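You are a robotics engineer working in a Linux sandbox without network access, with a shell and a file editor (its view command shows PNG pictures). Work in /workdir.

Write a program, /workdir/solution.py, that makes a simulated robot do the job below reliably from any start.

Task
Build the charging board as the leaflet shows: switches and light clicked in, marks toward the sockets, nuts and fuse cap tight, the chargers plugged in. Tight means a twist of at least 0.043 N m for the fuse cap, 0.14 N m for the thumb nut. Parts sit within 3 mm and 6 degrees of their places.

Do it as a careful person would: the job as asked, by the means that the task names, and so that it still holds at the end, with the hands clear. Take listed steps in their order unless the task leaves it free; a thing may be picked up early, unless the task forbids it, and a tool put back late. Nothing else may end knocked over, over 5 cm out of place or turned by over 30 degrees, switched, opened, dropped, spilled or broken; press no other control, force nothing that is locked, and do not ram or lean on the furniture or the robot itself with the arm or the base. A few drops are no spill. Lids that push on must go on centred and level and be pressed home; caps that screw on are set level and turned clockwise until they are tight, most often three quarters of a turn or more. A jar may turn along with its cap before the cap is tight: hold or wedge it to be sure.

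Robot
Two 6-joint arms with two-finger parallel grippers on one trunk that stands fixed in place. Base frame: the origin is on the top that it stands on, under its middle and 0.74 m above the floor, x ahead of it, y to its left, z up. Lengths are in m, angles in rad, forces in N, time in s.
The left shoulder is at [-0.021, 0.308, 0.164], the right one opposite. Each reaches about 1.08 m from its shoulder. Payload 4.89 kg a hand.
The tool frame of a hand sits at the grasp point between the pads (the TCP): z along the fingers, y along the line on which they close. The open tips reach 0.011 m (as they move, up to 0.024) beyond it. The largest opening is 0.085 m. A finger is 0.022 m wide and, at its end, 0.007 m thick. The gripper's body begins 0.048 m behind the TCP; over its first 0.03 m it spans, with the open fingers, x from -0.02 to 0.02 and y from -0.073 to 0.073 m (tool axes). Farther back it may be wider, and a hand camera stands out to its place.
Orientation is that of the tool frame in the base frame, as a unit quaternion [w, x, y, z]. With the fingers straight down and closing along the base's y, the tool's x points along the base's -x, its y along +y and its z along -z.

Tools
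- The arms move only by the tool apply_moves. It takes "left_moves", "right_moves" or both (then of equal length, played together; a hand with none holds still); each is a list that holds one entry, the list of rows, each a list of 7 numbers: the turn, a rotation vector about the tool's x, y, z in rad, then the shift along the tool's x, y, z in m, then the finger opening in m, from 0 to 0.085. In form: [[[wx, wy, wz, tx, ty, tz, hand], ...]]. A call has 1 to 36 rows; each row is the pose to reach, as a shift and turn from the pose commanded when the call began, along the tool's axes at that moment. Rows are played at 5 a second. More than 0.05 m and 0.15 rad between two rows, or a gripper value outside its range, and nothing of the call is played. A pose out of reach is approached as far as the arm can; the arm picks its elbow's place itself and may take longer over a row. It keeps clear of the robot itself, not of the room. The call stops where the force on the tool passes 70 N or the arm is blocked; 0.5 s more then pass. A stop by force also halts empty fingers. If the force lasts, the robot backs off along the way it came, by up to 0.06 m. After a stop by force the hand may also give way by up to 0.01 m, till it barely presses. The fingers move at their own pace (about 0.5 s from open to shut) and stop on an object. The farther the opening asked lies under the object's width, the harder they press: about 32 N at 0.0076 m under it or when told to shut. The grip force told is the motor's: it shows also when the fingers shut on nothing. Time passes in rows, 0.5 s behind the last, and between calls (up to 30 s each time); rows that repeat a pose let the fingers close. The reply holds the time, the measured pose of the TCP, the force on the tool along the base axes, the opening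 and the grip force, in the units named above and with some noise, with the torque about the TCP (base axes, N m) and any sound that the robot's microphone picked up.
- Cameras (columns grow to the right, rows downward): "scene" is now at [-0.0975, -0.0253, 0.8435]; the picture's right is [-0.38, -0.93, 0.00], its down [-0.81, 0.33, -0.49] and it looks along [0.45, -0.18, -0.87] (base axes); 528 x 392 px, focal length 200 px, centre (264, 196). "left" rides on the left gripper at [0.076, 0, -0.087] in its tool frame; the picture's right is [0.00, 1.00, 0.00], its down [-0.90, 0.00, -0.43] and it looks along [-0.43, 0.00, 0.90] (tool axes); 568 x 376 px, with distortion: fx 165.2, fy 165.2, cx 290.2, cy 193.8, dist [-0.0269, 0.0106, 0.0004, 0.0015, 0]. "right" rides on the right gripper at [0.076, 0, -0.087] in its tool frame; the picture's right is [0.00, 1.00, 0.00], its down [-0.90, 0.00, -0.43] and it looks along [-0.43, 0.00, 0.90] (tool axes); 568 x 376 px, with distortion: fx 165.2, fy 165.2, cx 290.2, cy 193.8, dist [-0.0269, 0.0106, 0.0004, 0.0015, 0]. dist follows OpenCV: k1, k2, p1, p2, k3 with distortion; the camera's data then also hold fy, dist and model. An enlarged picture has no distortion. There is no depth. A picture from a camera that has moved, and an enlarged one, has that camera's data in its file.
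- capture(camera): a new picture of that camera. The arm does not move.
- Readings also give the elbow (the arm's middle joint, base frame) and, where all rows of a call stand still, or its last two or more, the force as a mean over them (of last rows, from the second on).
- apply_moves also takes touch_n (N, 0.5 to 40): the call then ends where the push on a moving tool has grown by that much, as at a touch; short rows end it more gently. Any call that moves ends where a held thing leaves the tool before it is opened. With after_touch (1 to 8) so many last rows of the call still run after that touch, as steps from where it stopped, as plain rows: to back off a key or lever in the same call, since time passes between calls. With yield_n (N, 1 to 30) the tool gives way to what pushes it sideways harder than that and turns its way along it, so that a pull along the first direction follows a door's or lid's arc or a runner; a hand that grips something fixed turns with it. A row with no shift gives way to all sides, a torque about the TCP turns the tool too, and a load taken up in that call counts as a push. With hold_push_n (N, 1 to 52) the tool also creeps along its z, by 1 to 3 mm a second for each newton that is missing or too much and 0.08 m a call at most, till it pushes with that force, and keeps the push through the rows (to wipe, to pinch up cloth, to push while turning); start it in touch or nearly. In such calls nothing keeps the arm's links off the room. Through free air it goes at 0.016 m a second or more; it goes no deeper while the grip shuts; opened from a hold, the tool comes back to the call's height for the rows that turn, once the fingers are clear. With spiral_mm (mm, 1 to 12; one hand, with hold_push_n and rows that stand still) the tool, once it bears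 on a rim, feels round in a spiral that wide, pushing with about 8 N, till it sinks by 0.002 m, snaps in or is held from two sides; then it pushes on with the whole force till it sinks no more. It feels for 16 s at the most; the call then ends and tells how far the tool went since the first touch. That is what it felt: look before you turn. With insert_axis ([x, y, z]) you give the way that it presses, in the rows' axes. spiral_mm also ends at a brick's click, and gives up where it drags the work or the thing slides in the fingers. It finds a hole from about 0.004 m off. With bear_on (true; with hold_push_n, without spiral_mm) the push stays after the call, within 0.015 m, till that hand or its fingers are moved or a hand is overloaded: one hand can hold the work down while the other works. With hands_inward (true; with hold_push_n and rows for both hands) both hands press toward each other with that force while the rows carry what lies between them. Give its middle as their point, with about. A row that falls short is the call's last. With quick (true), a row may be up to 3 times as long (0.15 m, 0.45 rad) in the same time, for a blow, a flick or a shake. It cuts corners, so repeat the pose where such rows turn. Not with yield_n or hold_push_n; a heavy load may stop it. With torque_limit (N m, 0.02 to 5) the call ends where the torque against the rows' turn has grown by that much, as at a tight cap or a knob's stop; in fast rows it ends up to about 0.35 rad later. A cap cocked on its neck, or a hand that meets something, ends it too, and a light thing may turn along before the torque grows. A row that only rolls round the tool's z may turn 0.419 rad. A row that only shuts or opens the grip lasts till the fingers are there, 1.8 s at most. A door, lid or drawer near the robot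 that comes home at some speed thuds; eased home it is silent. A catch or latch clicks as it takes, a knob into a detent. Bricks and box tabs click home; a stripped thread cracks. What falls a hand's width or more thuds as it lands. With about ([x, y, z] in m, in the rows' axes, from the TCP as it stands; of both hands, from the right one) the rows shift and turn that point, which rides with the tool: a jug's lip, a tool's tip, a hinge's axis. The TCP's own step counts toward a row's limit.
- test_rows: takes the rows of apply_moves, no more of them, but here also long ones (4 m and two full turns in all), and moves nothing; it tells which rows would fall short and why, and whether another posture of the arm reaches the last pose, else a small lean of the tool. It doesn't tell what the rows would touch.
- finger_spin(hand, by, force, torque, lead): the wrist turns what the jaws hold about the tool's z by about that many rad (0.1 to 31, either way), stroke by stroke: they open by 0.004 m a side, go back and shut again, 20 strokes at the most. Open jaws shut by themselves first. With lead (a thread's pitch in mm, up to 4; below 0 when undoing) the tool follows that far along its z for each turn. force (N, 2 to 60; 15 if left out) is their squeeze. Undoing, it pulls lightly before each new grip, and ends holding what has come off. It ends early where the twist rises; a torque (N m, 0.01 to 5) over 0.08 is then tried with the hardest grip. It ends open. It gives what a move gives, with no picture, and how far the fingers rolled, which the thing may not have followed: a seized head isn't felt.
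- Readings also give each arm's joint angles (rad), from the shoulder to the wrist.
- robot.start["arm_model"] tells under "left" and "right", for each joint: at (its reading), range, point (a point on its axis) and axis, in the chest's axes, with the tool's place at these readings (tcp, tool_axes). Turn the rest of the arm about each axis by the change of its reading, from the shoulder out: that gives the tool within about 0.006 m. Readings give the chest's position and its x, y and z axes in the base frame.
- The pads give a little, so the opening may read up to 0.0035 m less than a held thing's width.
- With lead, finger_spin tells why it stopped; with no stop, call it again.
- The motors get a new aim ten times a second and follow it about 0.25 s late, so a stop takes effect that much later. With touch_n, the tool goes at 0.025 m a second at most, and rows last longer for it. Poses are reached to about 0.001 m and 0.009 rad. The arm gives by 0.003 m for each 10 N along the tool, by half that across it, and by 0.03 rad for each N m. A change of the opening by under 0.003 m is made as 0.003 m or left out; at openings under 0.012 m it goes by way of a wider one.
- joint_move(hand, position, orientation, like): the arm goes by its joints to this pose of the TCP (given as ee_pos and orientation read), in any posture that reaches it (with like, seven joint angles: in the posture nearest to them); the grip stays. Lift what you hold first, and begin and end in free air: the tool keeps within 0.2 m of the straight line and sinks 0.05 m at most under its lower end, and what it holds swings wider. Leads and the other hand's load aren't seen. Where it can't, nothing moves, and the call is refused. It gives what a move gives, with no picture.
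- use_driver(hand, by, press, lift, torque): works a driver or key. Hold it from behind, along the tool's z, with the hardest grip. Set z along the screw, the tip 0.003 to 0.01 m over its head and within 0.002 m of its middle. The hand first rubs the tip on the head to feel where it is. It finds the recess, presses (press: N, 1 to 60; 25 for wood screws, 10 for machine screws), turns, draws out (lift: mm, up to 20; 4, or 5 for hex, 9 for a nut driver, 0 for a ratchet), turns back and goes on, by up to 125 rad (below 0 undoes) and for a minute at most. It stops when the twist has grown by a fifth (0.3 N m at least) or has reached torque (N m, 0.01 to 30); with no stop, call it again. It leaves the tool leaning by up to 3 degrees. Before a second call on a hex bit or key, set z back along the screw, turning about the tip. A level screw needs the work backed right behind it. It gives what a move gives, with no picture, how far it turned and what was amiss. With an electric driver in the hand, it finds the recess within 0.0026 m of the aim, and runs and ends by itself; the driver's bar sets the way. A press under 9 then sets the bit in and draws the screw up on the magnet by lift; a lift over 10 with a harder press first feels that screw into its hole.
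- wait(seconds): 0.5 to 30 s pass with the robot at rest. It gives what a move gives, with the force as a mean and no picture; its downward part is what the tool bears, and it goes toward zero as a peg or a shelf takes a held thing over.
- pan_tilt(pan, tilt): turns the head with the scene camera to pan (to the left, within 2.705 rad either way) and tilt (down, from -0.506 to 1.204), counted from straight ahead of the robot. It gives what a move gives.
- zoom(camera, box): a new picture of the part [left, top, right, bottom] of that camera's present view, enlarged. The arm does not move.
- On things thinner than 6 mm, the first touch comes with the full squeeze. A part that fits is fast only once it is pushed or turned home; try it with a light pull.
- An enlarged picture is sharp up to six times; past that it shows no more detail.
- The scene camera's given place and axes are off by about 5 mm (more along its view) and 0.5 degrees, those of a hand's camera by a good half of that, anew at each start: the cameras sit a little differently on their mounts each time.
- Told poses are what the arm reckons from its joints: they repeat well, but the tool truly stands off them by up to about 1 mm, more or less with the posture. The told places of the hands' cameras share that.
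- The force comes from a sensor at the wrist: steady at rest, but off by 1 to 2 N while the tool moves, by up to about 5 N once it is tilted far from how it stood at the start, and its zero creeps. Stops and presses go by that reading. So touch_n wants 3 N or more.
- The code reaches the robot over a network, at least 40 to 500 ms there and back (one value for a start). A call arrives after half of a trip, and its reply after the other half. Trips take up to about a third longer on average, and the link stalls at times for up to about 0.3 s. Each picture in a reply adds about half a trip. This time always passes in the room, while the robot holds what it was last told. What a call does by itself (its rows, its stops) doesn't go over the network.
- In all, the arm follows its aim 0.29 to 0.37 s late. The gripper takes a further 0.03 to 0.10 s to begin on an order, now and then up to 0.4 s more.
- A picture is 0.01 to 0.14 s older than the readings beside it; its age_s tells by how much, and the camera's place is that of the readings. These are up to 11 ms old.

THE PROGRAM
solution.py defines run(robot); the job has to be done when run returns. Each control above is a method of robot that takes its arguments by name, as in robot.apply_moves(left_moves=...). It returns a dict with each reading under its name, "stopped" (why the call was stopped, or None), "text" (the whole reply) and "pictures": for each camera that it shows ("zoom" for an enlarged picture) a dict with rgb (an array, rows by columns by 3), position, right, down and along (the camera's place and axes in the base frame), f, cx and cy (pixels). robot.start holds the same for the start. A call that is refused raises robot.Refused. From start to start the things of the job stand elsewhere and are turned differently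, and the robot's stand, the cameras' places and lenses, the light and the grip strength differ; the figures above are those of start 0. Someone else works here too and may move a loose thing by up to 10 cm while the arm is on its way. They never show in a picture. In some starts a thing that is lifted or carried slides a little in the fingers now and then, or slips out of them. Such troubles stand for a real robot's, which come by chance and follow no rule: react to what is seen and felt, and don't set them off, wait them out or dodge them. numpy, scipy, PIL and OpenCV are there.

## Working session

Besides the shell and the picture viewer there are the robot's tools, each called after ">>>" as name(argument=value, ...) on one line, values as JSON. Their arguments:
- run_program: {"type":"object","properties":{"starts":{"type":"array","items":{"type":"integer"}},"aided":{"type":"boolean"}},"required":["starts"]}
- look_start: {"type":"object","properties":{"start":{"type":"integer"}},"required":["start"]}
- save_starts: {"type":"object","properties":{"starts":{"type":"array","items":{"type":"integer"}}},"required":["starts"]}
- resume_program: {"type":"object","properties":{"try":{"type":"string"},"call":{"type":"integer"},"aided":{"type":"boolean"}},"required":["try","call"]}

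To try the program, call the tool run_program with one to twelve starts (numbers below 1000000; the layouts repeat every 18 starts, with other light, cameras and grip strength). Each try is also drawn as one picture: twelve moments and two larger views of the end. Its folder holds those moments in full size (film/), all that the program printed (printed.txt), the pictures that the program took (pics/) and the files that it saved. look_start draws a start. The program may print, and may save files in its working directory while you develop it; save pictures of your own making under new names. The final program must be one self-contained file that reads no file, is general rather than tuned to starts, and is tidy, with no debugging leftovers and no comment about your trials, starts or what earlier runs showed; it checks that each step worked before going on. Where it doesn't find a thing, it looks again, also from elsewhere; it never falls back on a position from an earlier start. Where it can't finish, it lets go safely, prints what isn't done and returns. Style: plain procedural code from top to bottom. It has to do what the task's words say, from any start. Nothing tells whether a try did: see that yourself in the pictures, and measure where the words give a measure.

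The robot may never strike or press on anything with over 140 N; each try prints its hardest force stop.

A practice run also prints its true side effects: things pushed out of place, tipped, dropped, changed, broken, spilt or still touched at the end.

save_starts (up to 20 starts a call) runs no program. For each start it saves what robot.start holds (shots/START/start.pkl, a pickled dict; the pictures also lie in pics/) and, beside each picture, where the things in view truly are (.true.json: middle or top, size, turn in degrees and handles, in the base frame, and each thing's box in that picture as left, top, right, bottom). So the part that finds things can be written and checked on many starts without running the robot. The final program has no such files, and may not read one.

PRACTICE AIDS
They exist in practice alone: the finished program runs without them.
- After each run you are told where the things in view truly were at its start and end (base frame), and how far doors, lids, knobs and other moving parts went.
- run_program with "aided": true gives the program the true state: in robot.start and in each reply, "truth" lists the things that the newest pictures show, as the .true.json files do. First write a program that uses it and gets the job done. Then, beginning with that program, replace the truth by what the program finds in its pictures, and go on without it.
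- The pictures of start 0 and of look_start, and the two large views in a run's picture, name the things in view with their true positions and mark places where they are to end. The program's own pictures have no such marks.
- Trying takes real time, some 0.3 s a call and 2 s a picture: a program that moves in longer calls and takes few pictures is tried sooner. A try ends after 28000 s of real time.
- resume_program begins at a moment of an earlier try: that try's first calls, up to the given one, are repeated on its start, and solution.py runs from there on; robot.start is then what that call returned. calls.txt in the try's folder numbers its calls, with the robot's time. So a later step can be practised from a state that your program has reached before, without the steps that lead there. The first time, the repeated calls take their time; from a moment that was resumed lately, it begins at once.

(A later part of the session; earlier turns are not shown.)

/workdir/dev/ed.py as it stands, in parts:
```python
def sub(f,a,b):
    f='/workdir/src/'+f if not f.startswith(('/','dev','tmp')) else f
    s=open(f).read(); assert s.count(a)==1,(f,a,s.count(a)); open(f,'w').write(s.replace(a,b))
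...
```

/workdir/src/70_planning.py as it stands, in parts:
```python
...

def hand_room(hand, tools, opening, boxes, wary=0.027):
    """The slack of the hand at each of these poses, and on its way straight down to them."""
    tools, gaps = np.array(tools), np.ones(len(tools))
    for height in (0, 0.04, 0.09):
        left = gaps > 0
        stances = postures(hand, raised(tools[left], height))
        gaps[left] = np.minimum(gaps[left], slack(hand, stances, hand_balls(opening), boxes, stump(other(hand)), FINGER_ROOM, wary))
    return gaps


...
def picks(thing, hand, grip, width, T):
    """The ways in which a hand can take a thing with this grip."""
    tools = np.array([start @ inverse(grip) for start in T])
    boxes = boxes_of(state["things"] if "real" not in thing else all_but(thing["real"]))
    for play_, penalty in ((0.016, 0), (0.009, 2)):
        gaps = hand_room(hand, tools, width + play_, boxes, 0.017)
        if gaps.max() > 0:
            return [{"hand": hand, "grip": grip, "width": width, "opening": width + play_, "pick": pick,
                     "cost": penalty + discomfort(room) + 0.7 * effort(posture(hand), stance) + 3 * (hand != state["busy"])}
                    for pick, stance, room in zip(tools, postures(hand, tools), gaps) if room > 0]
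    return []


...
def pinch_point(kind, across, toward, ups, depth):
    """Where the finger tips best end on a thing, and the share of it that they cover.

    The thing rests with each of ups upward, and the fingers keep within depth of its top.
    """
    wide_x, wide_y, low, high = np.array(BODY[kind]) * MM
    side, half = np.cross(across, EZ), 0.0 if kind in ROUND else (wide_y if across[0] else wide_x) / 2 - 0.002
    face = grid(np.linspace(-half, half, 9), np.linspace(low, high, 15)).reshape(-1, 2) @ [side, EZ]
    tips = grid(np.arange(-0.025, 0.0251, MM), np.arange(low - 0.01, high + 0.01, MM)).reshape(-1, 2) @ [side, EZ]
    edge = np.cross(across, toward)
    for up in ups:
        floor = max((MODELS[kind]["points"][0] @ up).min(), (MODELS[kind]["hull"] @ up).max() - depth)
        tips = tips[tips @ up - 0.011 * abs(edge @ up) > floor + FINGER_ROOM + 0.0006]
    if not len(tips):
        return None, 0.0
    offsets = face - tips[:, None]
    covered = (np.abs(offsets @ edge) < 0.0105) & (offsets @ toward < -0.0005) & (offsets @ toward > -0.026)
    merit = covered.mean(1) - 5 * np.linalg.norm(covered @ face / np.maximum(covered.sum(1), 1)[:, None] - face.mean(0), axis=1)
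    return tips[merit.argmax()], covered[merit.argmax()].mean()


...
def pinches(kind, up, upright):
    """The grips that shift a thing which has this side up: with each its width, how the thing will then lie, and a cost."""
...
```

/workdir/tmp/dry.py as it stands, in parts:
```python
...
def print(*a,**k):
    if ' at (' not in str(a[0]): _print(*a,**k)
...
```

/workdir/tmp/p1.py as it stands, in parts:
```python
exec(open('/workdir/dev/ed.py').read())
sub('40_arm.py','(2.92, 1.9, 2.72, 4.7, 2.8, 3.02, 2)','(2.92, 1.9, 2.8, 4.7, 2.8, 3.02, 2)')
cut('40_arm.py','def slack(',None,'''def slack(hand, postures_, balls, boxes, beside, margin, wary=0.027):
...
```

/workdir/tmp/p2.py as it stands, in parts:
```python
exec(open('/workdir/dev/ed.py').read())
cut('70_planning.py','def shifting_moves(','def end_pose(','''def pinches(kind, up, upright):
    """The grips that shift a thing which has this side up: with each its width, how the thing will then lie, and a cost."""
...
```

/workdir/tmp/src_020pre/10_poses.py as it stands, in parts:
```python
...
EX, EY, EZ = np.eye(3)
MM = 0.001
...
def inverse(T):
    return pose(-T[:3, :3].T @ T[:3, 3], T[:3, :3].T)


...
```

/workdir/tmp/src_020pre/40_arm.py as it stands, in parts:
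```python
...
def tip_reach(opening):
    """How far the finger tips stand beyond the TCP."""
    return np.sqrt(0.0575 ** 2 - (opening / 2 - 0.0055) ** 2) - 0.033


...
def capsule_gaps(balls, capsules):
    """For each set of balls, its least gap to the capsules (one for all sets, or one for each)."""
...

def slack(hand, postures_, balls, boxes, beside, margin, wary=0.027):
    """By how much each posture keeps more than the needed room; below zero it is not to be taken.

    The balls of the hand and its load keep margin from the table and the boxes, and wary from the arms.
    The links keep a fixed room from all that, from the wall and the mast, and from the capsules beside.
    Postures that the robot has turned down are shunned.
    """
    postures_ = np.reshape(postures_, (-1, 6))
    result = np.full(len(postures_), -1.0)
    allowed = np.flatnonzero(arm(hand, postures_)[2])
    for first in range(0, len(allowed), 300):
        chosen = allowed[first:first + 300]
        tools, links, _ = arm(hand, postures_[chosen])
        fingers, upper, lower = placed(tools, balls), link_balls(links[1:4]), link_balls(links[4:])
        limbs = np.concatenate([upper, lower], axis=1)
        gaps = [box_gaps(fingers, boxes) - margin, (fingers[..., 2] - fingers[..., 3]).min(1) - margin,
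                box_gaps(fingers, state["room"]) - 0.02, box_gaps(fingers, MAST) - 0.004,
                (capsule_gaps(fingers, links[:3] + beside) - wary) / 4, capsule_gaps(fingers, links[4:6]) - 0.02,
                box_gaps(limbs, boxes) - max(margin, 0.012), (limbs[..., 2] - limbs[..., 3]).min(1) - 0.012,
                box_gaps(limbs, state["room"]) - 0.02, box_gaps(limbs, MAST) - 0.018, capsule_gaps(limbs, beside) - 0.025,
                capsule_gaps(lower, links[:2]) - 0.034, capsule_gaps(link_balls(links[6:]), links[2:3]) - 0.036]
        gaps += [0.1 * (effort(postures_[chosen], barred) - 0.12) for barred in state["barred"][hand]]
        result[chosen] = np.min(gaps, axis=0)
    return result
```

```bash
cd /workdir; ls dev tmp | head -150
```

```text
dev:
debug.py
e1.py
e2.py
e3.py
e4.py
e5.py
e6.py
e7.py
e8.py
ed.py
meas.py
meas2.py
meas3.py
off.py
v0.py
xlib.py

tmp:
a.png
a0.png
a1.png
a2.png
b.png
b1.txt
b2.txt
base.pkl
c.png
d.png
d1.txt
d2.txt
da.txt
db.txt
dry.py
dry.txt
ed1.py
failed.txt
lg.sh
m.py
m0.png
m1.png
mont.py
o0.txt
o1.txt
ov
ovs.txt
p.py
p1.py
p2.py
p3.py
probe.pkl
ps.txt
s0.pkl
s11.pkl
s5.pkl
s7.pkl
s8.pkl
s9.pkl
src_018
src_019pre
src_020pre
st
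t.py
t1.py
t10.py
t11.py
t12.py
t13.py
t14.py
t15.py
t16.py
t17.py
t18.py
t19.py
t2.py
t20.py
t21.py
t22.py
t23.py
t24.py
t25.py
t26.py
t27.py
t28.py
t3.py
t30.py
t31.py
t32.py
t33.py
t34.py
t35.py
t36.py
t37.py
t3a.txt
t3b.txt
t4.py
t5.py
t6.py
t7.py
t8.py
t9.py
tm.py
```

```bash
cd /workdir; export OMP_NUM_THREADS=1 OPENBLAS_NUM_THREADS=1; cat dev/ed.py; cat tmp/t30.py; cat tmp/t3.py; cat tmp/ovs.txt | tr '\n' ' '; ls runs/019_*/*survey.pkl
```

```text
def sub(f,a,b):
    f='/workdir/src/'+f if not f.startswith(('/','dev','tmp')) else f
    s=open(f).read(); assert s.count(a)==1,(f,a,s.count(a)); open(f,'w').write(s.replace(a,b))
def cut(f,a,b,new):
    """replace from marker a up to (not including) marker b"""
    f='/workdir/src/'+f if not f.startswith(('/','dev','tmp')) else f
    s=open(f).read(); assert s.count(a)==1,(f,a,s.count(a)); i=s.index(a); j=len(s) if b is None else s.index(b,i+1); open(f,'w').write(s[:i]+new+s[j:])
exec(open('/workdir/dev/off.py').read())
cv2.setNumThreads(1)
_pd=pin_down
def pin_down(*a):
    r=_pd(*a); last[:]=[r]; return r
_id=identify
def identify(*a):
    last[:]=[]; r=_id(*a)
    if last: f=last[0]; print('   ',f['kind'],bool(r),middle_of(f).round(3),'fill %.2f seen %.2f sup %.2f'%(f['fill'],f['seen'],f['support']),end=';')
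    else: print('   none',end=';')
    return r
last=[]
for f in sys.argv[1:]:
    d=restore(f); p=d["picture"]; state["things"]=[]; state["gone"]=[]; p["robot"]=robot_depth(p)
    if not isinstance(state['table'],tuple):
        raw=dict(rgb=cv2.resize(p['rgb'],None,fx=1/3,fy=1/3,interpolation=cv2.INTER_AREA),f=p['f']/3,cx=(p['centre'][0]+.5)/3,cy=(p['centre'][1]+.5)/3,position=p['told'][:3,3],right=p['told'][:3,0],down=p['told'][:3,1],along=p['told'][:3,2]); find_table(prepare('scene',raw))
    print(f[5:17],end='')
    for kind in LARGE[:int(os.environ.get('K',1))]:
        p.pop("tones", None); discover(p,[kind],3)
    print(flush=True)
exec(open('/workdir/dev/off.py').read())
cv2.setNumThreads(1)
_id=identify
def identify(picture,pixel,guesses,span,others):
    r=_id(picture,pixel,guesses,span,others)
    if r is None: rej.append(pixel)
    return r
for f in sys.argv[1:]:
    d=restore(f); p=d["picture"]; rej=[]; state["things"]=[]; state["gone"]=[]; p["robot"]=robot_depth(p); n=int(f.split('_start')[1].split('/')[0])%18
    if not isinstance(state['table'],tuple):
        raw=dict(rgb=cv2.resize(p['rgb'],None,fx=1/3,fy=1/3,interpolation=cv2.INTER_AREA),f=p['f']/3,cx=(p['centre'][0]+.5)/3,cy=(p['centre'][1]+.5)/3,position=p['told'][:3,3],right=p['told'][:3,0],down=p['told'][:3,1],along=p['told'][:3,2]); find_table(prepare('scene',raw))
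    t=time.time(); update_from(p)
    print(n,'%.1f'%(time.time()-t),'rej',len(rej),'missing',{k:COUNTS[k]-len(of_kind(k)) for k in COUNTS if len(of_kind(k))<COUNTS[k]},flush=True)
    pickle.dump(dict(state),open(f'/workdir/tmp/st/{n}.pkl','wb'))
    tr=true_things(n)+(d.get('truth') or [])
    for t in state['things']:
        if t['kind']=='fuse': continue
        c=[x for x in tr if NAMES.get(x['name'],x['name']) in t['kind'] and (t['kind'] not in CHARGERS or np.linalg.norm(x['centre']-middle_of(t))<0.05) and x['name']!='fuse']
        x=min(c,key=lambda x:np.linalg.norm(x['centre']-middle_of(t))) if c else None
        R=t['T'][:3,:3]; yaw=np.degrees(np.arctan2(R[1,0],R[0,0]) if abs(R[2,2])>.9 else np.arctan2(-R[1,2],-R[0,2]))
        odd=(t['support']<0.7 and t['kind'] not in LARGE) or t['fill']<1.2 or (x is not None and (np.linalg.norm(middle_of(t)-x['centre'])>0.025 or abs(np.degrees(np.arccos(R[2,2]))-x['tilt'])>5 or (x['tilt']==0 and t['kind'] not in ROUND and abs((yaw-x['yaw']+180)%360-180)>5))) or (x is None and t['kind'] in CHARGERS and R[2,0]<.9) or (t['kind']=='small switch' and R[2,0]<.9)
        if odd or len(sys.argv)<3: print('  %-14s'%t['kind'],middle_of(t),'up',R[2].round().astype(int),'score %.1f fill %.2f seen %.2f sup %.2f'%(t['score']*1e4,t['fill'],t['seen'],t['support']), '' if x is None else 'err %s dyaw %.0f tilt %s'%(((middle_of(t)-x['centre'])*1e3).round(),(yaw-x['yaw']+180)%360-180,x['tilt']))
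    im=draw(p)
    for q in rej: cv2.circle(im,(int(q[0]),int(q[1])),6,(255,0,0),2)
    sv(f'/workdir/tmp/st/{n}.jpg',im)
runs/018_start0/0012_survey.pkl runs/010_start11/overview.pkl runs/010_start5/overview.pkl runs/010_start7/overview.pkl runs/010_start8/overview.pkl runs/010_start9/overview.pkl runs/017_start19/overview.pkl runs/017_start20/overview.pkl runs/017_start21/overview.pkl runs/017_start22/overview.pkl runs/017_start24/overview.pkl runs/017_start28/overview.pkl runs/017_start30/overview.pkl runs/017_start31/overview.pkl runs/017_start32/overview.pkl runs/017_start33/overview.pkl runs/017_start34/overview.pkl runs/017_start35/overview.pkl runs/019_start36/0013_survey.pkl
runs/019_start36/0090_survey.pkl
runs/019_start36/0125_survey.pkl
runs/019_start36/0281_survey.pkl
runs/019_start40/0012_survey.pkl
runs/019_start43/0012_survey.pkl
runs/019_start45/0012_survey.pkl
runs/019_start45/0024_survey.pkl
runs/019_start45/0036_survey.pkl
runs/019_start45/0048_survey.pkl
```

```bash
cd /workdir; export OMP_NUM_THREADS=1 OPENBLAS_NUM_THREADS=1; (K=4 nohup python tmp/t30.py $(cat tmp/ovs.txt) runs/019_*/*survey.pkl > tmp/t30.txt 2>&1 &) ; sleep 3
cat > tmp/t38.py <<'EOF'
exec(open('/workdir/dev/off.py').read())
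for kind,up in (('socket',EZ),('small switch',EX),('pilot light',EX),('thumb nut',EZ),('fuse',EX),('white charger',EX),('white charger',EZ),('fuse cap',EZ)):
    print(kind,up); seen=set()
    for grip,width,rest,cost in pinches(kind,up,False):
        G=inverse(grip); tip=G[:3,3]+G[:3,2]*tip_reach(width)
        if G[:3,1]@(1,1,1)>0: print('   across',G[:3,1].round(),'toward',G[:3,2].round(2),'tip',(tip*1e3).round(),'then',rest[2,:3].round(),'%.2f'%cost)
EOF
python tmp/t38.py > tmp/a.txt
cat > tmp/ed1.py <<'EOF'
exec(open('/workdir/dev/ed.py').read())
sub('40_arm.py','''def slack(hand, postures_, balls, boxes, beside, margin, wary=0.027):''','''def guarded(links):
    """An arm's capsules as wide as the robot reckons them when a hand comes near; it takes the foot for a ball."""
    middle, more = links[0][0] + 0.054 * EZ, (0.018, 0.012, 0.036) + (0.021,) * 9
    return [(middle, middle + MM * EZ, 0.1)] + [(a, b, radius + extra) for (a, b, radius), extra in zip(links, more)]


def slack(hand, postures_, balls, boxes, beside, margin, wary=0.006):''')
sub('40_arm.py','capsule_gaps(fingers, links[:3] + beside) - wary','capsule_gaps(fingers, guarded(links[:3]) + guarded(beside)) - wary')
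sub('70_planning.py','boxes, wary=0.027):','boxes, wary=0.006):')
sub('70_planning.py','boxes, 0.017)','boxes, 0.0)')
sub('70_planning.py','''    The thing rests with each of ups upward, and the fingers keep within depth of its top.
''','''    The thing rests with each of ups upward, and the fingers keep within depth of its top.
    Fingers that lean only to get at it keep to their own side of it.
''')
sub('70_planning.py','''    merit = covered.mean(1) - 5 * np.linalg.norm(covered @ face / np.maximum(covered.sum(1), 1)[:, None] - face.mean(0), axis=1)
''','''    centres = covered @ face / np.maximum(covered.sum(1), 1)[:, None]
    wanted = face.mean(0) - 0.025 * (toward - ups[0] * (ups[0] @ toward)) * (ups[0] @ ups[1] > 0.5)
    merit = covered.mean(1) - 5 * np.linalg.norm(centres - wanted, axis=1) - np.abs((centres - tips) @ edge)
''')
EOF
python tmp/ed1.py; python tmp/t38.py > tmp/b.txt; paste -d'\n' tmp/a.txt tmp/b.txt | uniq | cut -c1-120
```

```text
socket [0. 0. 1.]
   across [1. 0. 0.] toward [ 0.  0. -1.] tip [0. 4. 3.] then [0. 0. 1.] -2.13
   across [1. 0. 0.] toward [ 0.  0. -1.] tip [0. 3. 3.] then [0. 0. 1.] -2.13
   across [1. 0. 0.] toward [ 0.    0.48 -0.88] tip [0. 5. 8.] then [0. 0. 1.] -0.64
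   across [1. 0. 0.] toward [ 0.    0.48 -0.88] tip [ 0. -7.  8.] then [0. 0. 1.] -0.60
   across [1. 0. 0.] toward [ 0.   -0.48 -0.88] tip [ 0. -5.  8.] then [0. 0. 1.] -0.64
   across [1. 0. 0.] toward [ 0.   -0.48 -0.88] tip [0. 7. 8.] then [0. 0. 1.] -0.60
   across [1. 0. 0.] toward [ 0.    0.72 -0.7 ] tip [ 0.  8. 11.] then [0. 0. 1.] 0.13
   across [1. 0. 0.] toward [ 0.    0.72 -0.7 ] tip [ 0. -9. 11.] then [0. 0. 1.] 0.27
   across [1. 0. 0.] toward [ 0.   -0.72 -0.7 ] tip [ 0. -8. 11.] then [0. 0. 1.] 0.13
   across [1. 0. 0.] toward [ 0.   -0.72 -0.7 ] tip [ 0.  9. 11.] then [0. 0. 1.] 0.27
   across [1. 0. 0.] toward [ 0.    0.71 -0.71] tip [ 0.  8. 11.] then [ 0. -1.  0.] -1.42
   across [1. 0. 0.] toward [ 0.    0.79 -0.61] tip [ 0.  7. 12.] then [ 0. -1.  0.] -1.16
   across [1. 0. 0.] toward [ 0.    0.61 -0.79] tip [ 0.  6. 10.] then [ 0. -1.  0.] -1.16
   across [1. 0. 0.] toward [ 0.    0.87 -0.5 ] tip [ 0. 12. 13.] then [ 0. -1.  0.] -1.04
   across [1. 0. 0.] toward [ 0.    0.5  -0.87] tip [0. 4. 9.] then [ 0. -1.  0.] -0.95
   across [1. 0. 0.] toward [ 0.   -0.71 -0.71] tip [ 0. -8. 11.] then [0. 1. 0.] -1.42
   across [1. 0. 0.] toward [ 0.   -0.61 -0.79] tip [ 0. -6. 10.] then [0. 1. 0.] -1.16
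   across [1. 0. 0.] toward [ 0.   -0.79 -0.61] tip [ 0. -7. 12.] then [0. 1. 0.] -1.16
   across [1. 0. 0.] toward [ 0.   -0.5  -0.87] tip [ 0. -4.  9.] then [0. 1. 0.] -0.95
   across [1. 0. 0.] toward [ 0.   -0.87 -0.5 ] tip [  0. -12.  13.] then [0. 1. 0.] -1.04
   across [0. 1. 0.] toward [ 0.  0. -1.] tip [-4.  0.  3.] then [0. 0. 1.] -2.13
   across [0. 1. 0.] toward [ 0.  0. -1.] tip [-3.  0.  3.] then [0. 0. 1.] -2.13
   across [0. 1. 0.] toward [-0.48  0.   -0.88] tip [-5.  0.  8.] then [0. 0. 1.] -0.64
   across [0. 1. 0.] toward [-0.48  0.   -0.88] tip [7. 0. 8.] then [0. 0. 1.] -0.60
   across [0. 1. 0.] toward [ 0.48  0.   -0.88] tip [5. 0. 8.] then [0. 0. 1.] -0.64
   across [0. 1. 0.] toward [ 0.48  0.   -0.88] tip [-7.  0.  8.] then [0. 0. 1.] -0.60
   across [0. 1. 0.] toward [-0.72  0.   -0.7 ] tip [-8.  0. 11.] then [0. 0. 1.] 0.13
   across [0. 1. 0.] toward [-0.72  0.   -0.7 ] tip [ 9.  0. 11.] then [0. 0. 1.] 0.27
   across [0. 1. 0.] toward [ 0.72  0.   -0.7 ] tip [ 8.  0. 11.] then [0. 0. 1.] 0.13
   across [0. 1. 0.] toward [ 0.72  0.   -0.7 ] tip [-9.  0. 11.] then [0. 0. 1.] 0.27
   across [0. 1. 0.] toward [-0.71  0.   -0.71] tip [-8.  0. 11.] then [1. 0. 0.] -1.42
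   across [0. 1. 0.] toward [-0.79  0.   -0.61] tip [-7.  0. 12.] then [1. 0. 0.] -1.16
   across [0. 1. 0.] toward [-0.61  0.   -0.79] tip [-6.  0. 10.] then [1. 0. 0.] -1.16
   across [0. 1. 0.] toward [-0.87  0.   -0.5 ] tip [-12.   0.  13.] then [1. 0. 0.] -1.04
   across [0. 1. 0.] toward [-0.5   0.   -0.87] tip [-4.  0.  9.] then [1. 0. 0.] -0.95
   across [0. 1. 0.] toward [ 0.71  0.   -0.71] tip [ 8.  0. 11.] then [-1.  0.  0.] -1.42
   across [0. 1. 0.] toward [ 0.61  0.   -0.79] tip [ 6.  0. 10.] then [-1.  0.  0.] -1.16
   across [0. 1. 0.] toward [ 0.79  0.   -0.61] tip [ 7.  0. 12.] then [-1.  0.  0.] -1.16
   across [0. 1. 0.] toward [ 0.5   0.   -0.87] tip [4. 0. 9.] then [-1.  0.  0.] -0.95
   across [0. 1. 0.] toward [ 0.87  0.   -0.5 ] tip [12.  0. 13.] then [-1.  0.  0.] -1.04
small switch [1. 0. 0.]
   across [0. 1. 0.] toward [-0.71  0.   -0.71] tip [ 0.  0. 11.] then [0. 0. 1.] -2.71
   across [0. 1. 0.] toward [-0.79  0.   -0.61] tip [-1.  0. 12.] then [0. 0. 1.] -2.45
   across [0. 1. 0.] toward [-0.61  0.   -0.79] tip [ 1.  0. 10.] then [0. 0. 1.] -2.45
   across [0. 1. 0.] toward [-0.87  0.   -0.5 ] tip [-2.  0. 13.] then [0. 0. 1.] -2.24
   across [0. 1. 0.] toward [-0.5   0.   -0.87] tip [2. 0. 9.] then [0. 0. 1.] -2.15
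   across [0. 1. 0.] toward [-1.  0.  0.] tip [-8.  0. 15.] then [1. 0. 0.] -3.91
   across [0. 1. 0.] toward [-0.88  0.    0.48] tip [-3.  0. 21.] then [1. 0. 0.] -2.07
   across [0. 1. 0.] toward [-0.88  0.    0.48] tip [-3.  0. 17.] then [1. 0. 0.] -2.02
   across [0. 1. 0.] toward [-0.88  0.   -0.48] tip [-3.  0.  9.] then [1. 0. 0.] -2.07
   across [0. 1. 0.] toward [-0.88  0.   -0.48] tip [-3.  0. 13.] then [1. 0. 0.] -2.02
   across [0. 1. 0.] toward [-0.7   0.    0.72] tip [ 0.  0. 24.] then [1. 0. 0.] -1.33
   across [0. 1. 0.] toward [-0.7   0.    0.72] tip [ 0.  0. 22.] then [1. 0. 0.] -1.29
   across [0. 1. 0.] toward [-0.7   0.   -0.72] tip [0. 0. 6.] then [1. 0. 0.] -1.33
   across [0. 1. 0.] toward [-0.7   0.   -0.72] tip [0. 0. 8.] then [1. 0. 0.] -1.29
   across [0. 1. 0.] toward [-1.  0.  0.] tip [ 2.  0. 15.] then [1. 0. 0.] -1.47
pilot light [1. 0. 0.]
   across [0. 1. 0.] toward [-0.71  0.   -0.71] tip [ 4.  0. 11.] then [0. 0. 1.] -1.20
   across [0. 1. 0.] toward [-0.79  0.   -0.61] tip [ 3.  0. 12.] then [0. 0. 1.] -0.94
   across [0. 1. 0.] toward [-0.79  0.   -0.61] tip [ 3.  0. 13.] then [0. 0. 1.] -0.94
   across [0. 1. 0.] toward [-0.61  0.   -0.79] tip [ 5.  0. 10.] then [0. 0. 1.] -0.94
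   across [0. 1. 0.] toward [-0.61  0.   -0.79] tip [ 5.  0. 11.] then [0. 0. 1.] -0.94
   across [0. 1. 0.] toward [-0.87  0.   -0.5 ] tip [ 2.  0. 13.] then [0. 0. 1.] -0.68
   across [0. 1. 0.] toward [-0.5   0.   -0.87] tip [ 6.  0. 14.] then [0. 0. 1.] -1.08
   across [0. 1. 0.] toward [-1.  0.  0.] tip [-4.  0. 15.] then [1. 0. 0.] -4.00
   across [0. 1. 0.] toward [-1.  0.  0.] tip [-4.  0. 17.] then [1. 0. 0.] -4.00
   across [0. 1. 0.] toward [-0.88  0.    0.48] tip [ 2.  0. 23.] then [1. 0. 0.] -0.20
   across [0. 1. 0.] toward [-0.88  0.    0.48] tip [ 2.  0. 10.] then [1. 0. 0.] -0.20
   across [0. 1. 0.] toward [-0.88  0.   -0.48] tip [2. 0. 8.] then [1. 0. 0.] -0.20
   across [0. 1. 0.] toward [-0.88  0.   -0.48] tip [ 2.  0. 22.] then [1. 0. 0.] -0.20
   across [0. 1. 0.] toward [-0.7   0.    0.72] tip [ 4.  0. 23.] then [1. 0. 0.] 0.40
   across [0. 1. 0.] toward [-0.7   0.    0.72] tip [ 4.  0. 10.] then [1. 0. 0.] 0.40
   across [0. 1. 0.] toward [-0.7   0.   -0.72] tip [4. 0. 8.] then [1. 0. 0.] 0.40
   across [0. 1. 0.] toward [-0.7   0.   -0.72] tip [ 4.  0. 22.] then [1. 0. 0.] 0.40
   across [0. 1. 0.] toward [-1.  0.  0.] tip [-2.  0. 15.] then [1. 0. 0.] -4.00
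   across [0. 1. 0.] toward [-1.  0.  0.] tip [-2.  0. 17.] then [1. 0. 0.] -4.00
thumb nut [0. 0. 1.]
   across [0. 1. 0.] toward [ 0.  0. -1.] tip [-10.   0.   3.] then [0. 0. 1.] -6.00
   across [0. 1. 0.] toward [ 0.  0. -1.] tip [0. 0. 3.] then [0. 0. 1.] -6.00
   across [0. 1. 0.] toward [-0.48  0.   -0.88] tip [-11.   0.   8.] then [0. 0. 1.] -5.00
   across [0. 1. 0.] toward [-0.48  0.   -0.88] tip [-3.  0.  8.] then [0. 0. 1.] -5.00
   across [0. 1. 0.] toward [ 0.48  0.   -0.88] tip [3. 0. 8.] then [0. 0. 1.] -5.00
   across [0. 1. 0.] toward [-0.72  0.   -0.7 ] tip [-10.   0.  11.] then [0. 0. 1.] -4.40
   across [0. 1. 0.] toward [-0.72  0.   -0.7 ] tip [-5.  0. 11.] then [0. 0. 1.] -4.40
   across [0. 1. 0.] toward [ 0.72  0.   -0.7 ] tip [ 5.  0. 11.] then [0. 0. 1.] -4.40
   across [0. 1. 0.] toward [ 0.  0. -1.] tip [-10.   0.   8.] then [0. 0. 1.] -4.80
   across [0. 1. 0.] toward [ 0.  0. -1.] tip [0. 0. 8.] then [0. 0. 1.] -4.80
   across [0. 1. 0.] toward [-0.71  0.   -0.71] tip [ 3.  0. 11.] then [1. 0. 0.] -1.60
   across [0. 1. 0.] toward [-0.79  0.   -0.61] tip [ 2.  0. 12.] then [1. 0. 0.] -0.94
   across [0. 1. 0.] toward [-0.61  0.   -0.79] tip [ 4.  0. 10.] then [1. 0. 0.] -1.74
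   across [0. 1. 0.] toward [-0.5   0.   -0.87] tip [5. 0. 9.] then [1. 0. 0.] -2.28
   across [0. 1. 0.] toward [ 0.71  0.   -0.71] tip [-3.  0. 11.] then [-1.  0.  0.] -1.60
   across [0. 1. 0.] toward [ 0.61  0.   -0.79] tip [-4.  0. 10.] then [-1.  0.  0.] -1.74
   across [0. 1. 0.] toward [ 0.79  0.   -0.61] tip [-2.  0. 12.] then [-1.  0.  0.] -0.94
   across [0. 1. 0.] toward [ 0.5   0.   -0.87] tip [-5.  0.  9.] then [-1.  0.  0.] -2.28
fuse [1. 0. 0.]
white charger [1. 0. 0.]
   across [0. 1. 0.] toward [-0.71  0.   -0.71] tip [-9.  0. 11.] then [0. 0. 1.] -2.58
   across [0. 1. 0.] toward [-0.79  0.   -0.61] tip [-11.   0.  12.] then [0. 0. 1.] -2.36
   across [0. 1. 0.] toward [-0.61  0.   -0.79] tip [-9.  0. 10.] then [0. 0. 1.] -2.32
   across [0. 1. 0.] toward [-0.87  0.   -0.5 ] tip [-10.   0.  13.] then [0. 0. 1.] -2.19
   across [0. 1. 0.] toward [-0.5   0.   -0.87] tip [-8.  0.  9.] then [0. 0. 1.] -2.01
   across [0. 1. 0.] toward [-1.  0.  0.] tip [-16.   0.  16.] then [1. 0. 0.] -3.20
   across [0. 1. 0.] toward [-0.88  0.    0.48] tip [-11.   0.  23.] then [1. 0. 0.] -1.76
   across [0. 1. 0.] toward [-0.88  0.   -0.48] tip [-11.   0.  11.] then [1. 0. 0.] -1.76
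   across [0. 1. 0.] toward [-0.7   0.    0.72] tip [-10.   0.  27.] then [1. 0. 0.] -1.07
   across [0. 1. 0.] toward [-0.7   0.    0.72] tip [-5.  0. 26.] then [1. 0. 0.] -1.11
   across [0. 1. 0.] toward [-0.7   0.   -0.72] tip [-10.   0.   7.] then [1. 0. 0.] -1.07
   across [0. 1. 0.] toward [-0.7   0.   -0.72] tip [-5.  0.  8.] then [1. 0. 0.] -1.11
   across [0. 1. 0.] toward [-1.  0.  0.] tip [12.  0. 16.] then [1. 0. 0.] -1.07
white charger [0. 0. 1.]
   across [1. 0. 0.] toward [ 0.  0. -1.] tip [ 0. -0.  3.] then [0. 0. 1.] -3.11
   across [1. 0. 0.] toward [ 0.    0.48 -0.88] tip [0. 5. 8.] then [0. 0. 1.] -1.44
   across [1. 0. 0.] toward [ 0.    0.48 -0.88] tip [ 0. -3.  8.] then [0. 0. 1.] -1.40
   across [1. 0. 0.] toward [ 0.   -0.48 -0.88] tip [ 0. -5.  8.] then [0. 0. 1.] -1.44
   across [1. 0. 0.] toward [ 0.   -0.48 -0.88] tip [0. 3. 8.] then [0. 0. 1.] -1.40
   across [1. 0. 0.] toward [ 0.    0.72 -0.7 ] tip [ 0.  9. 11.] then [0. 0. 1.] -0.84
   across [1. 0. 0.] toward [ 0.    0.72 -0.7 ] tip [ 0.  1. 11.] then [0. 0. 1.] -0.84
   across [1. 0. 0.] toward [ 0.   -0.72 -0.7 ] tip [ 0. -9. 11.] then [0. 0. 1.] -0.84
   across [1. 0. 0.] toward [ 0.   -0.72 -0.7 ] tip [ 0. -1. 11.] then [0. 0. 1.] -0.84
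   across [1. 0. 0.] toward [ 0.    0.71 -0.71] tip [ 0.  9. 11.] then [ 0. -1.  0.] -2.40
   across [1. 0. 0.] toward [ 0.    0.79 -0.61] tip [ 0. 11. 12.] then [ 0. -1.  0.] -2.18
   across [1. 0. 0.] toward [ 0.    0.61 -0.79] tip [ 0. 10. 10.] then [ 0. -1.  0.] -2.18
   across [1. 0. 0.] toward [ 0.    0.87 -0.5 ] tip [ 0. 11. 13.] then [ 0. -1.  0.] -1.97
   across [1. 0. 0.] toward [ 0.    0.5  -0.87] tip [0. 7. 9.] then [ 0. -1.  0.] -1.88
   across [1. 0. 0.] toward [ 0.   -0.71 -0.71] tip [ 0. -9. 11.] then [0. 1. 0.] -2.40
   across [1. 0. 0.] toward [ 0.   -0.61 -0.79] tip [  0. -10.  10.] then [0. 1. 0.] -2.18
   across [1. 0. 0.] toward [ 0.   -0.79 -0.61] tip [  0. -11.  12.] then [0. 1. 0.] -2.18
   across [1. 0. 0.] toward [ 0.   -0.5  -0.87] tip [ 0. -7.  9.] then [0. 1. 0.] -1.88
   across [1. 0. 0.] toward [ 0.   -0.87 -0.5 ] tip [  0. -11.  13.] then [0. 1. 0.] -1.97
   across [0. 1. 0.] toward [ 0.  0. -1.] tip [-1.  0.  3.] then [0. 0. 1.] -3.11
   across [0. 1. 0.] toward [ 0.  0. -1.] tip [0. 0. 3.] then [0. 0. 1.] -3.11
   across [0. 1. 0.] toward [-0.48  0.   -0.88] tip [-5.  0.  8.] then [0. 0. 1.] -1.62
   across [0. 1. 0.] toward [-0.48  0.   -0.88] tip [0. 0. 9.] then [0. 0. 1.] -1.58
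   across [0. 1. 0.] toward [ 0.48  0.   -0.88] tip [5. 0. 8.] then [0. 0. 1.] -1.62
   across [0. 1. 0.] toward [ 0.48  0.   -0.88] tip [0. 0. 9.] then [0. 0. 1.] -1.58
   across [0. 1. 0.] toward [-0.72  0.   -0.7 ] tip [-10.   0.  11.] then [0. 0. 1.] -0.93
   across [0. 1. 0.] toward [-0.72  0.   -0.7 ] tip [-3.  0. 11.] then [0. 0. 1.] -0.98
   across [0. 1. 0.] toward [ 0.72  0.   -0.7 ] tip [10.  0. 11.] then [0. 0. 1.] -0.93
   across [0. 1. 0.] toward [ 0.72  0.   -0.7 ] tip [ 3.  0. 11.] then [0. 0. 1.] -0.98
   across [0. 1. 0.] toward [-0.71  0.   -0.71] tip [-9.  0. 11.] then [1. 0. 0.] -2.58
   across [0. 1. 0.] toward [-0.79  0.   -0.61] tip [-11.   0.  12.] then [1. 0. 0.] -2.36
   across [0. 1. 0.] toward [-0.61  0.   -0.79] tip [-9.  0. 10.] then [1. 0. 0.] -2.32
   across [0. 1. 0.] toward [-0.87  0.   -0.5 ] tip [-10.   0.  13.] then [1. 0. 0.] -2.19
   across [0. 1. 0.] toward [-0.5   0.   -0.87] tip [-8.  0.  9.] then [1. 0. 0.] -2.01
   across [0. 1. 0.] toward [ 0.71  0.   -0.71] tip [ 9.  0. 11.] then [-1.  0.  0.] -2.58
   across [0. 1. 0.] toward [ 0.61  0.   -0.79] tip [ 9.  0. 10.] then [-1.  0.  0.] -2.32
   across [0. 1. 0.] toward [ 0.79  0.   -0.61] tip [11.  0. 12.] then [-1.  0.  0.] -2.36
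   across [0. 1. 0.] toward [ 0.5   0.   -0.87] tip [8. 0. 9.] then [-1.  0.  0.] -2.01
   across [0. 1. 0.] toward [ 0.87  0.   -0.5 ] tip [10.  0. 13.] then [-1.  0.  0.] -2.19
fuse cap [0. 0. 1.]
   across [0. 1. 0.] toward [ 0.  0. -1.] tip [-10.   0.   3.] then [0. 0. 1.] -4.80
   across [0. 1. 0.] toward [ 0.  0. -1.] tip [0. 0. 3.] then [0. 0. 1.] -4.80
   across [0. 1. 0.] toward [-0.48  0.   -0.88] tip [-10.   0.   8.] then [0. 0. 1.] -3.80
   across [0. 1. 0.] toward [-0.48  0.   -0.88] tip [-8.  0.  8.] then [0. 0. 1.] -3.80
   across [0. 1. 0.] toward [ 0.48  0.   -0.88] tip [8. 0. 8.] then [0. 0. 1.] -3.80
   across [0. 1. 0.] toward [-0.72  0.   -0.7 ] tip [-8.  0. 11.] then [0. 0. 1.] -3.20
   across [0. 1. 0.] toward [ 0.72  0.   -0.7 ] tip [ 8.  0. 11.] then [0. 0. 1.] -3.20
   across [0. 1. 0.] toward [ 0.  0. -1.] tip [-10.   0.  10.] then [0. 0. 1.] -2.40
   across [0. 1. 0.] toward [ 0.  0. -1.] tip [ 0.  0. 10.] then [0. 0. 1.] -2.40
   across [0. 1. 0.] toward [-0.71  0.   -0.71] tip [-1.  0. 11.] then [1. 0. 0.] -2.40
   across [0. 1. 0.] toward [-0.79  0.   -0.61] tip [-2.  0. 12.] then [1. 0. 0.] -2.14
   across [0. 1. 0.] toward [-0.79  0.   -0.61] tip [-2.  0. 13.] then [1. 0. 0.] -2.14
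   across [0. 1. 0.] toward [-0.61  0.   -0.79] tip [ 0.  0. 10.] then [1. 0. 0.] -2.14
   across [0. 1. 0.] toward [-0.87  0.   -0.5 ] tip [-3.  0. 13.] then [1. 0. 0.] -2.68
   across [0. 1. 0.] toward [-0.5   0.   -0.87] tip [1. 0. 9.] then [1. 0. 0.] -1.88
   across [0. 1. 0.] toward [-0.5   0.   -0.87] tip [ 1.  0. 10.] then [1. 0. 0.] -1.88
   across [0. 1. 0.] toward [ 0.71  0.   -0.71] tip [ 1.  0. 11.] then [-1.  0.  0.] -2.40
   across [0. 1. 0.] toward [ 0.61  0.   -0.79] tip [ 0.  0. 10.] then [-1.  0.  0.] -2.14
   across [0. 1. 0.] toward [ 0.79  0.   -0.61] tip [ 2.  0. 12.] then [-1.  0.  0.] -2.14
   across [0. 1. 0.] toward [ 0.79  0.   -0.61] tip [ 2.  0. 13.] then [-1.  0.  0.] -2.14
   across [0. 1. 0.] toward [ 0.5   0.   -0.87] tip [-2.  0.  9.] then [-1.  0.  0.] -1.88
   across [0. 1. 0.] toward [ 0.5   0.   -0.87] tip [-1.  0. 10.] then [-1.  0.  0.] -1.88
   across [0. 1. 0.] toward [ 0.87  0.   -0.5 ] tip [ 3.  0. 13.] then [-1.  0.  0.] -2.68
```

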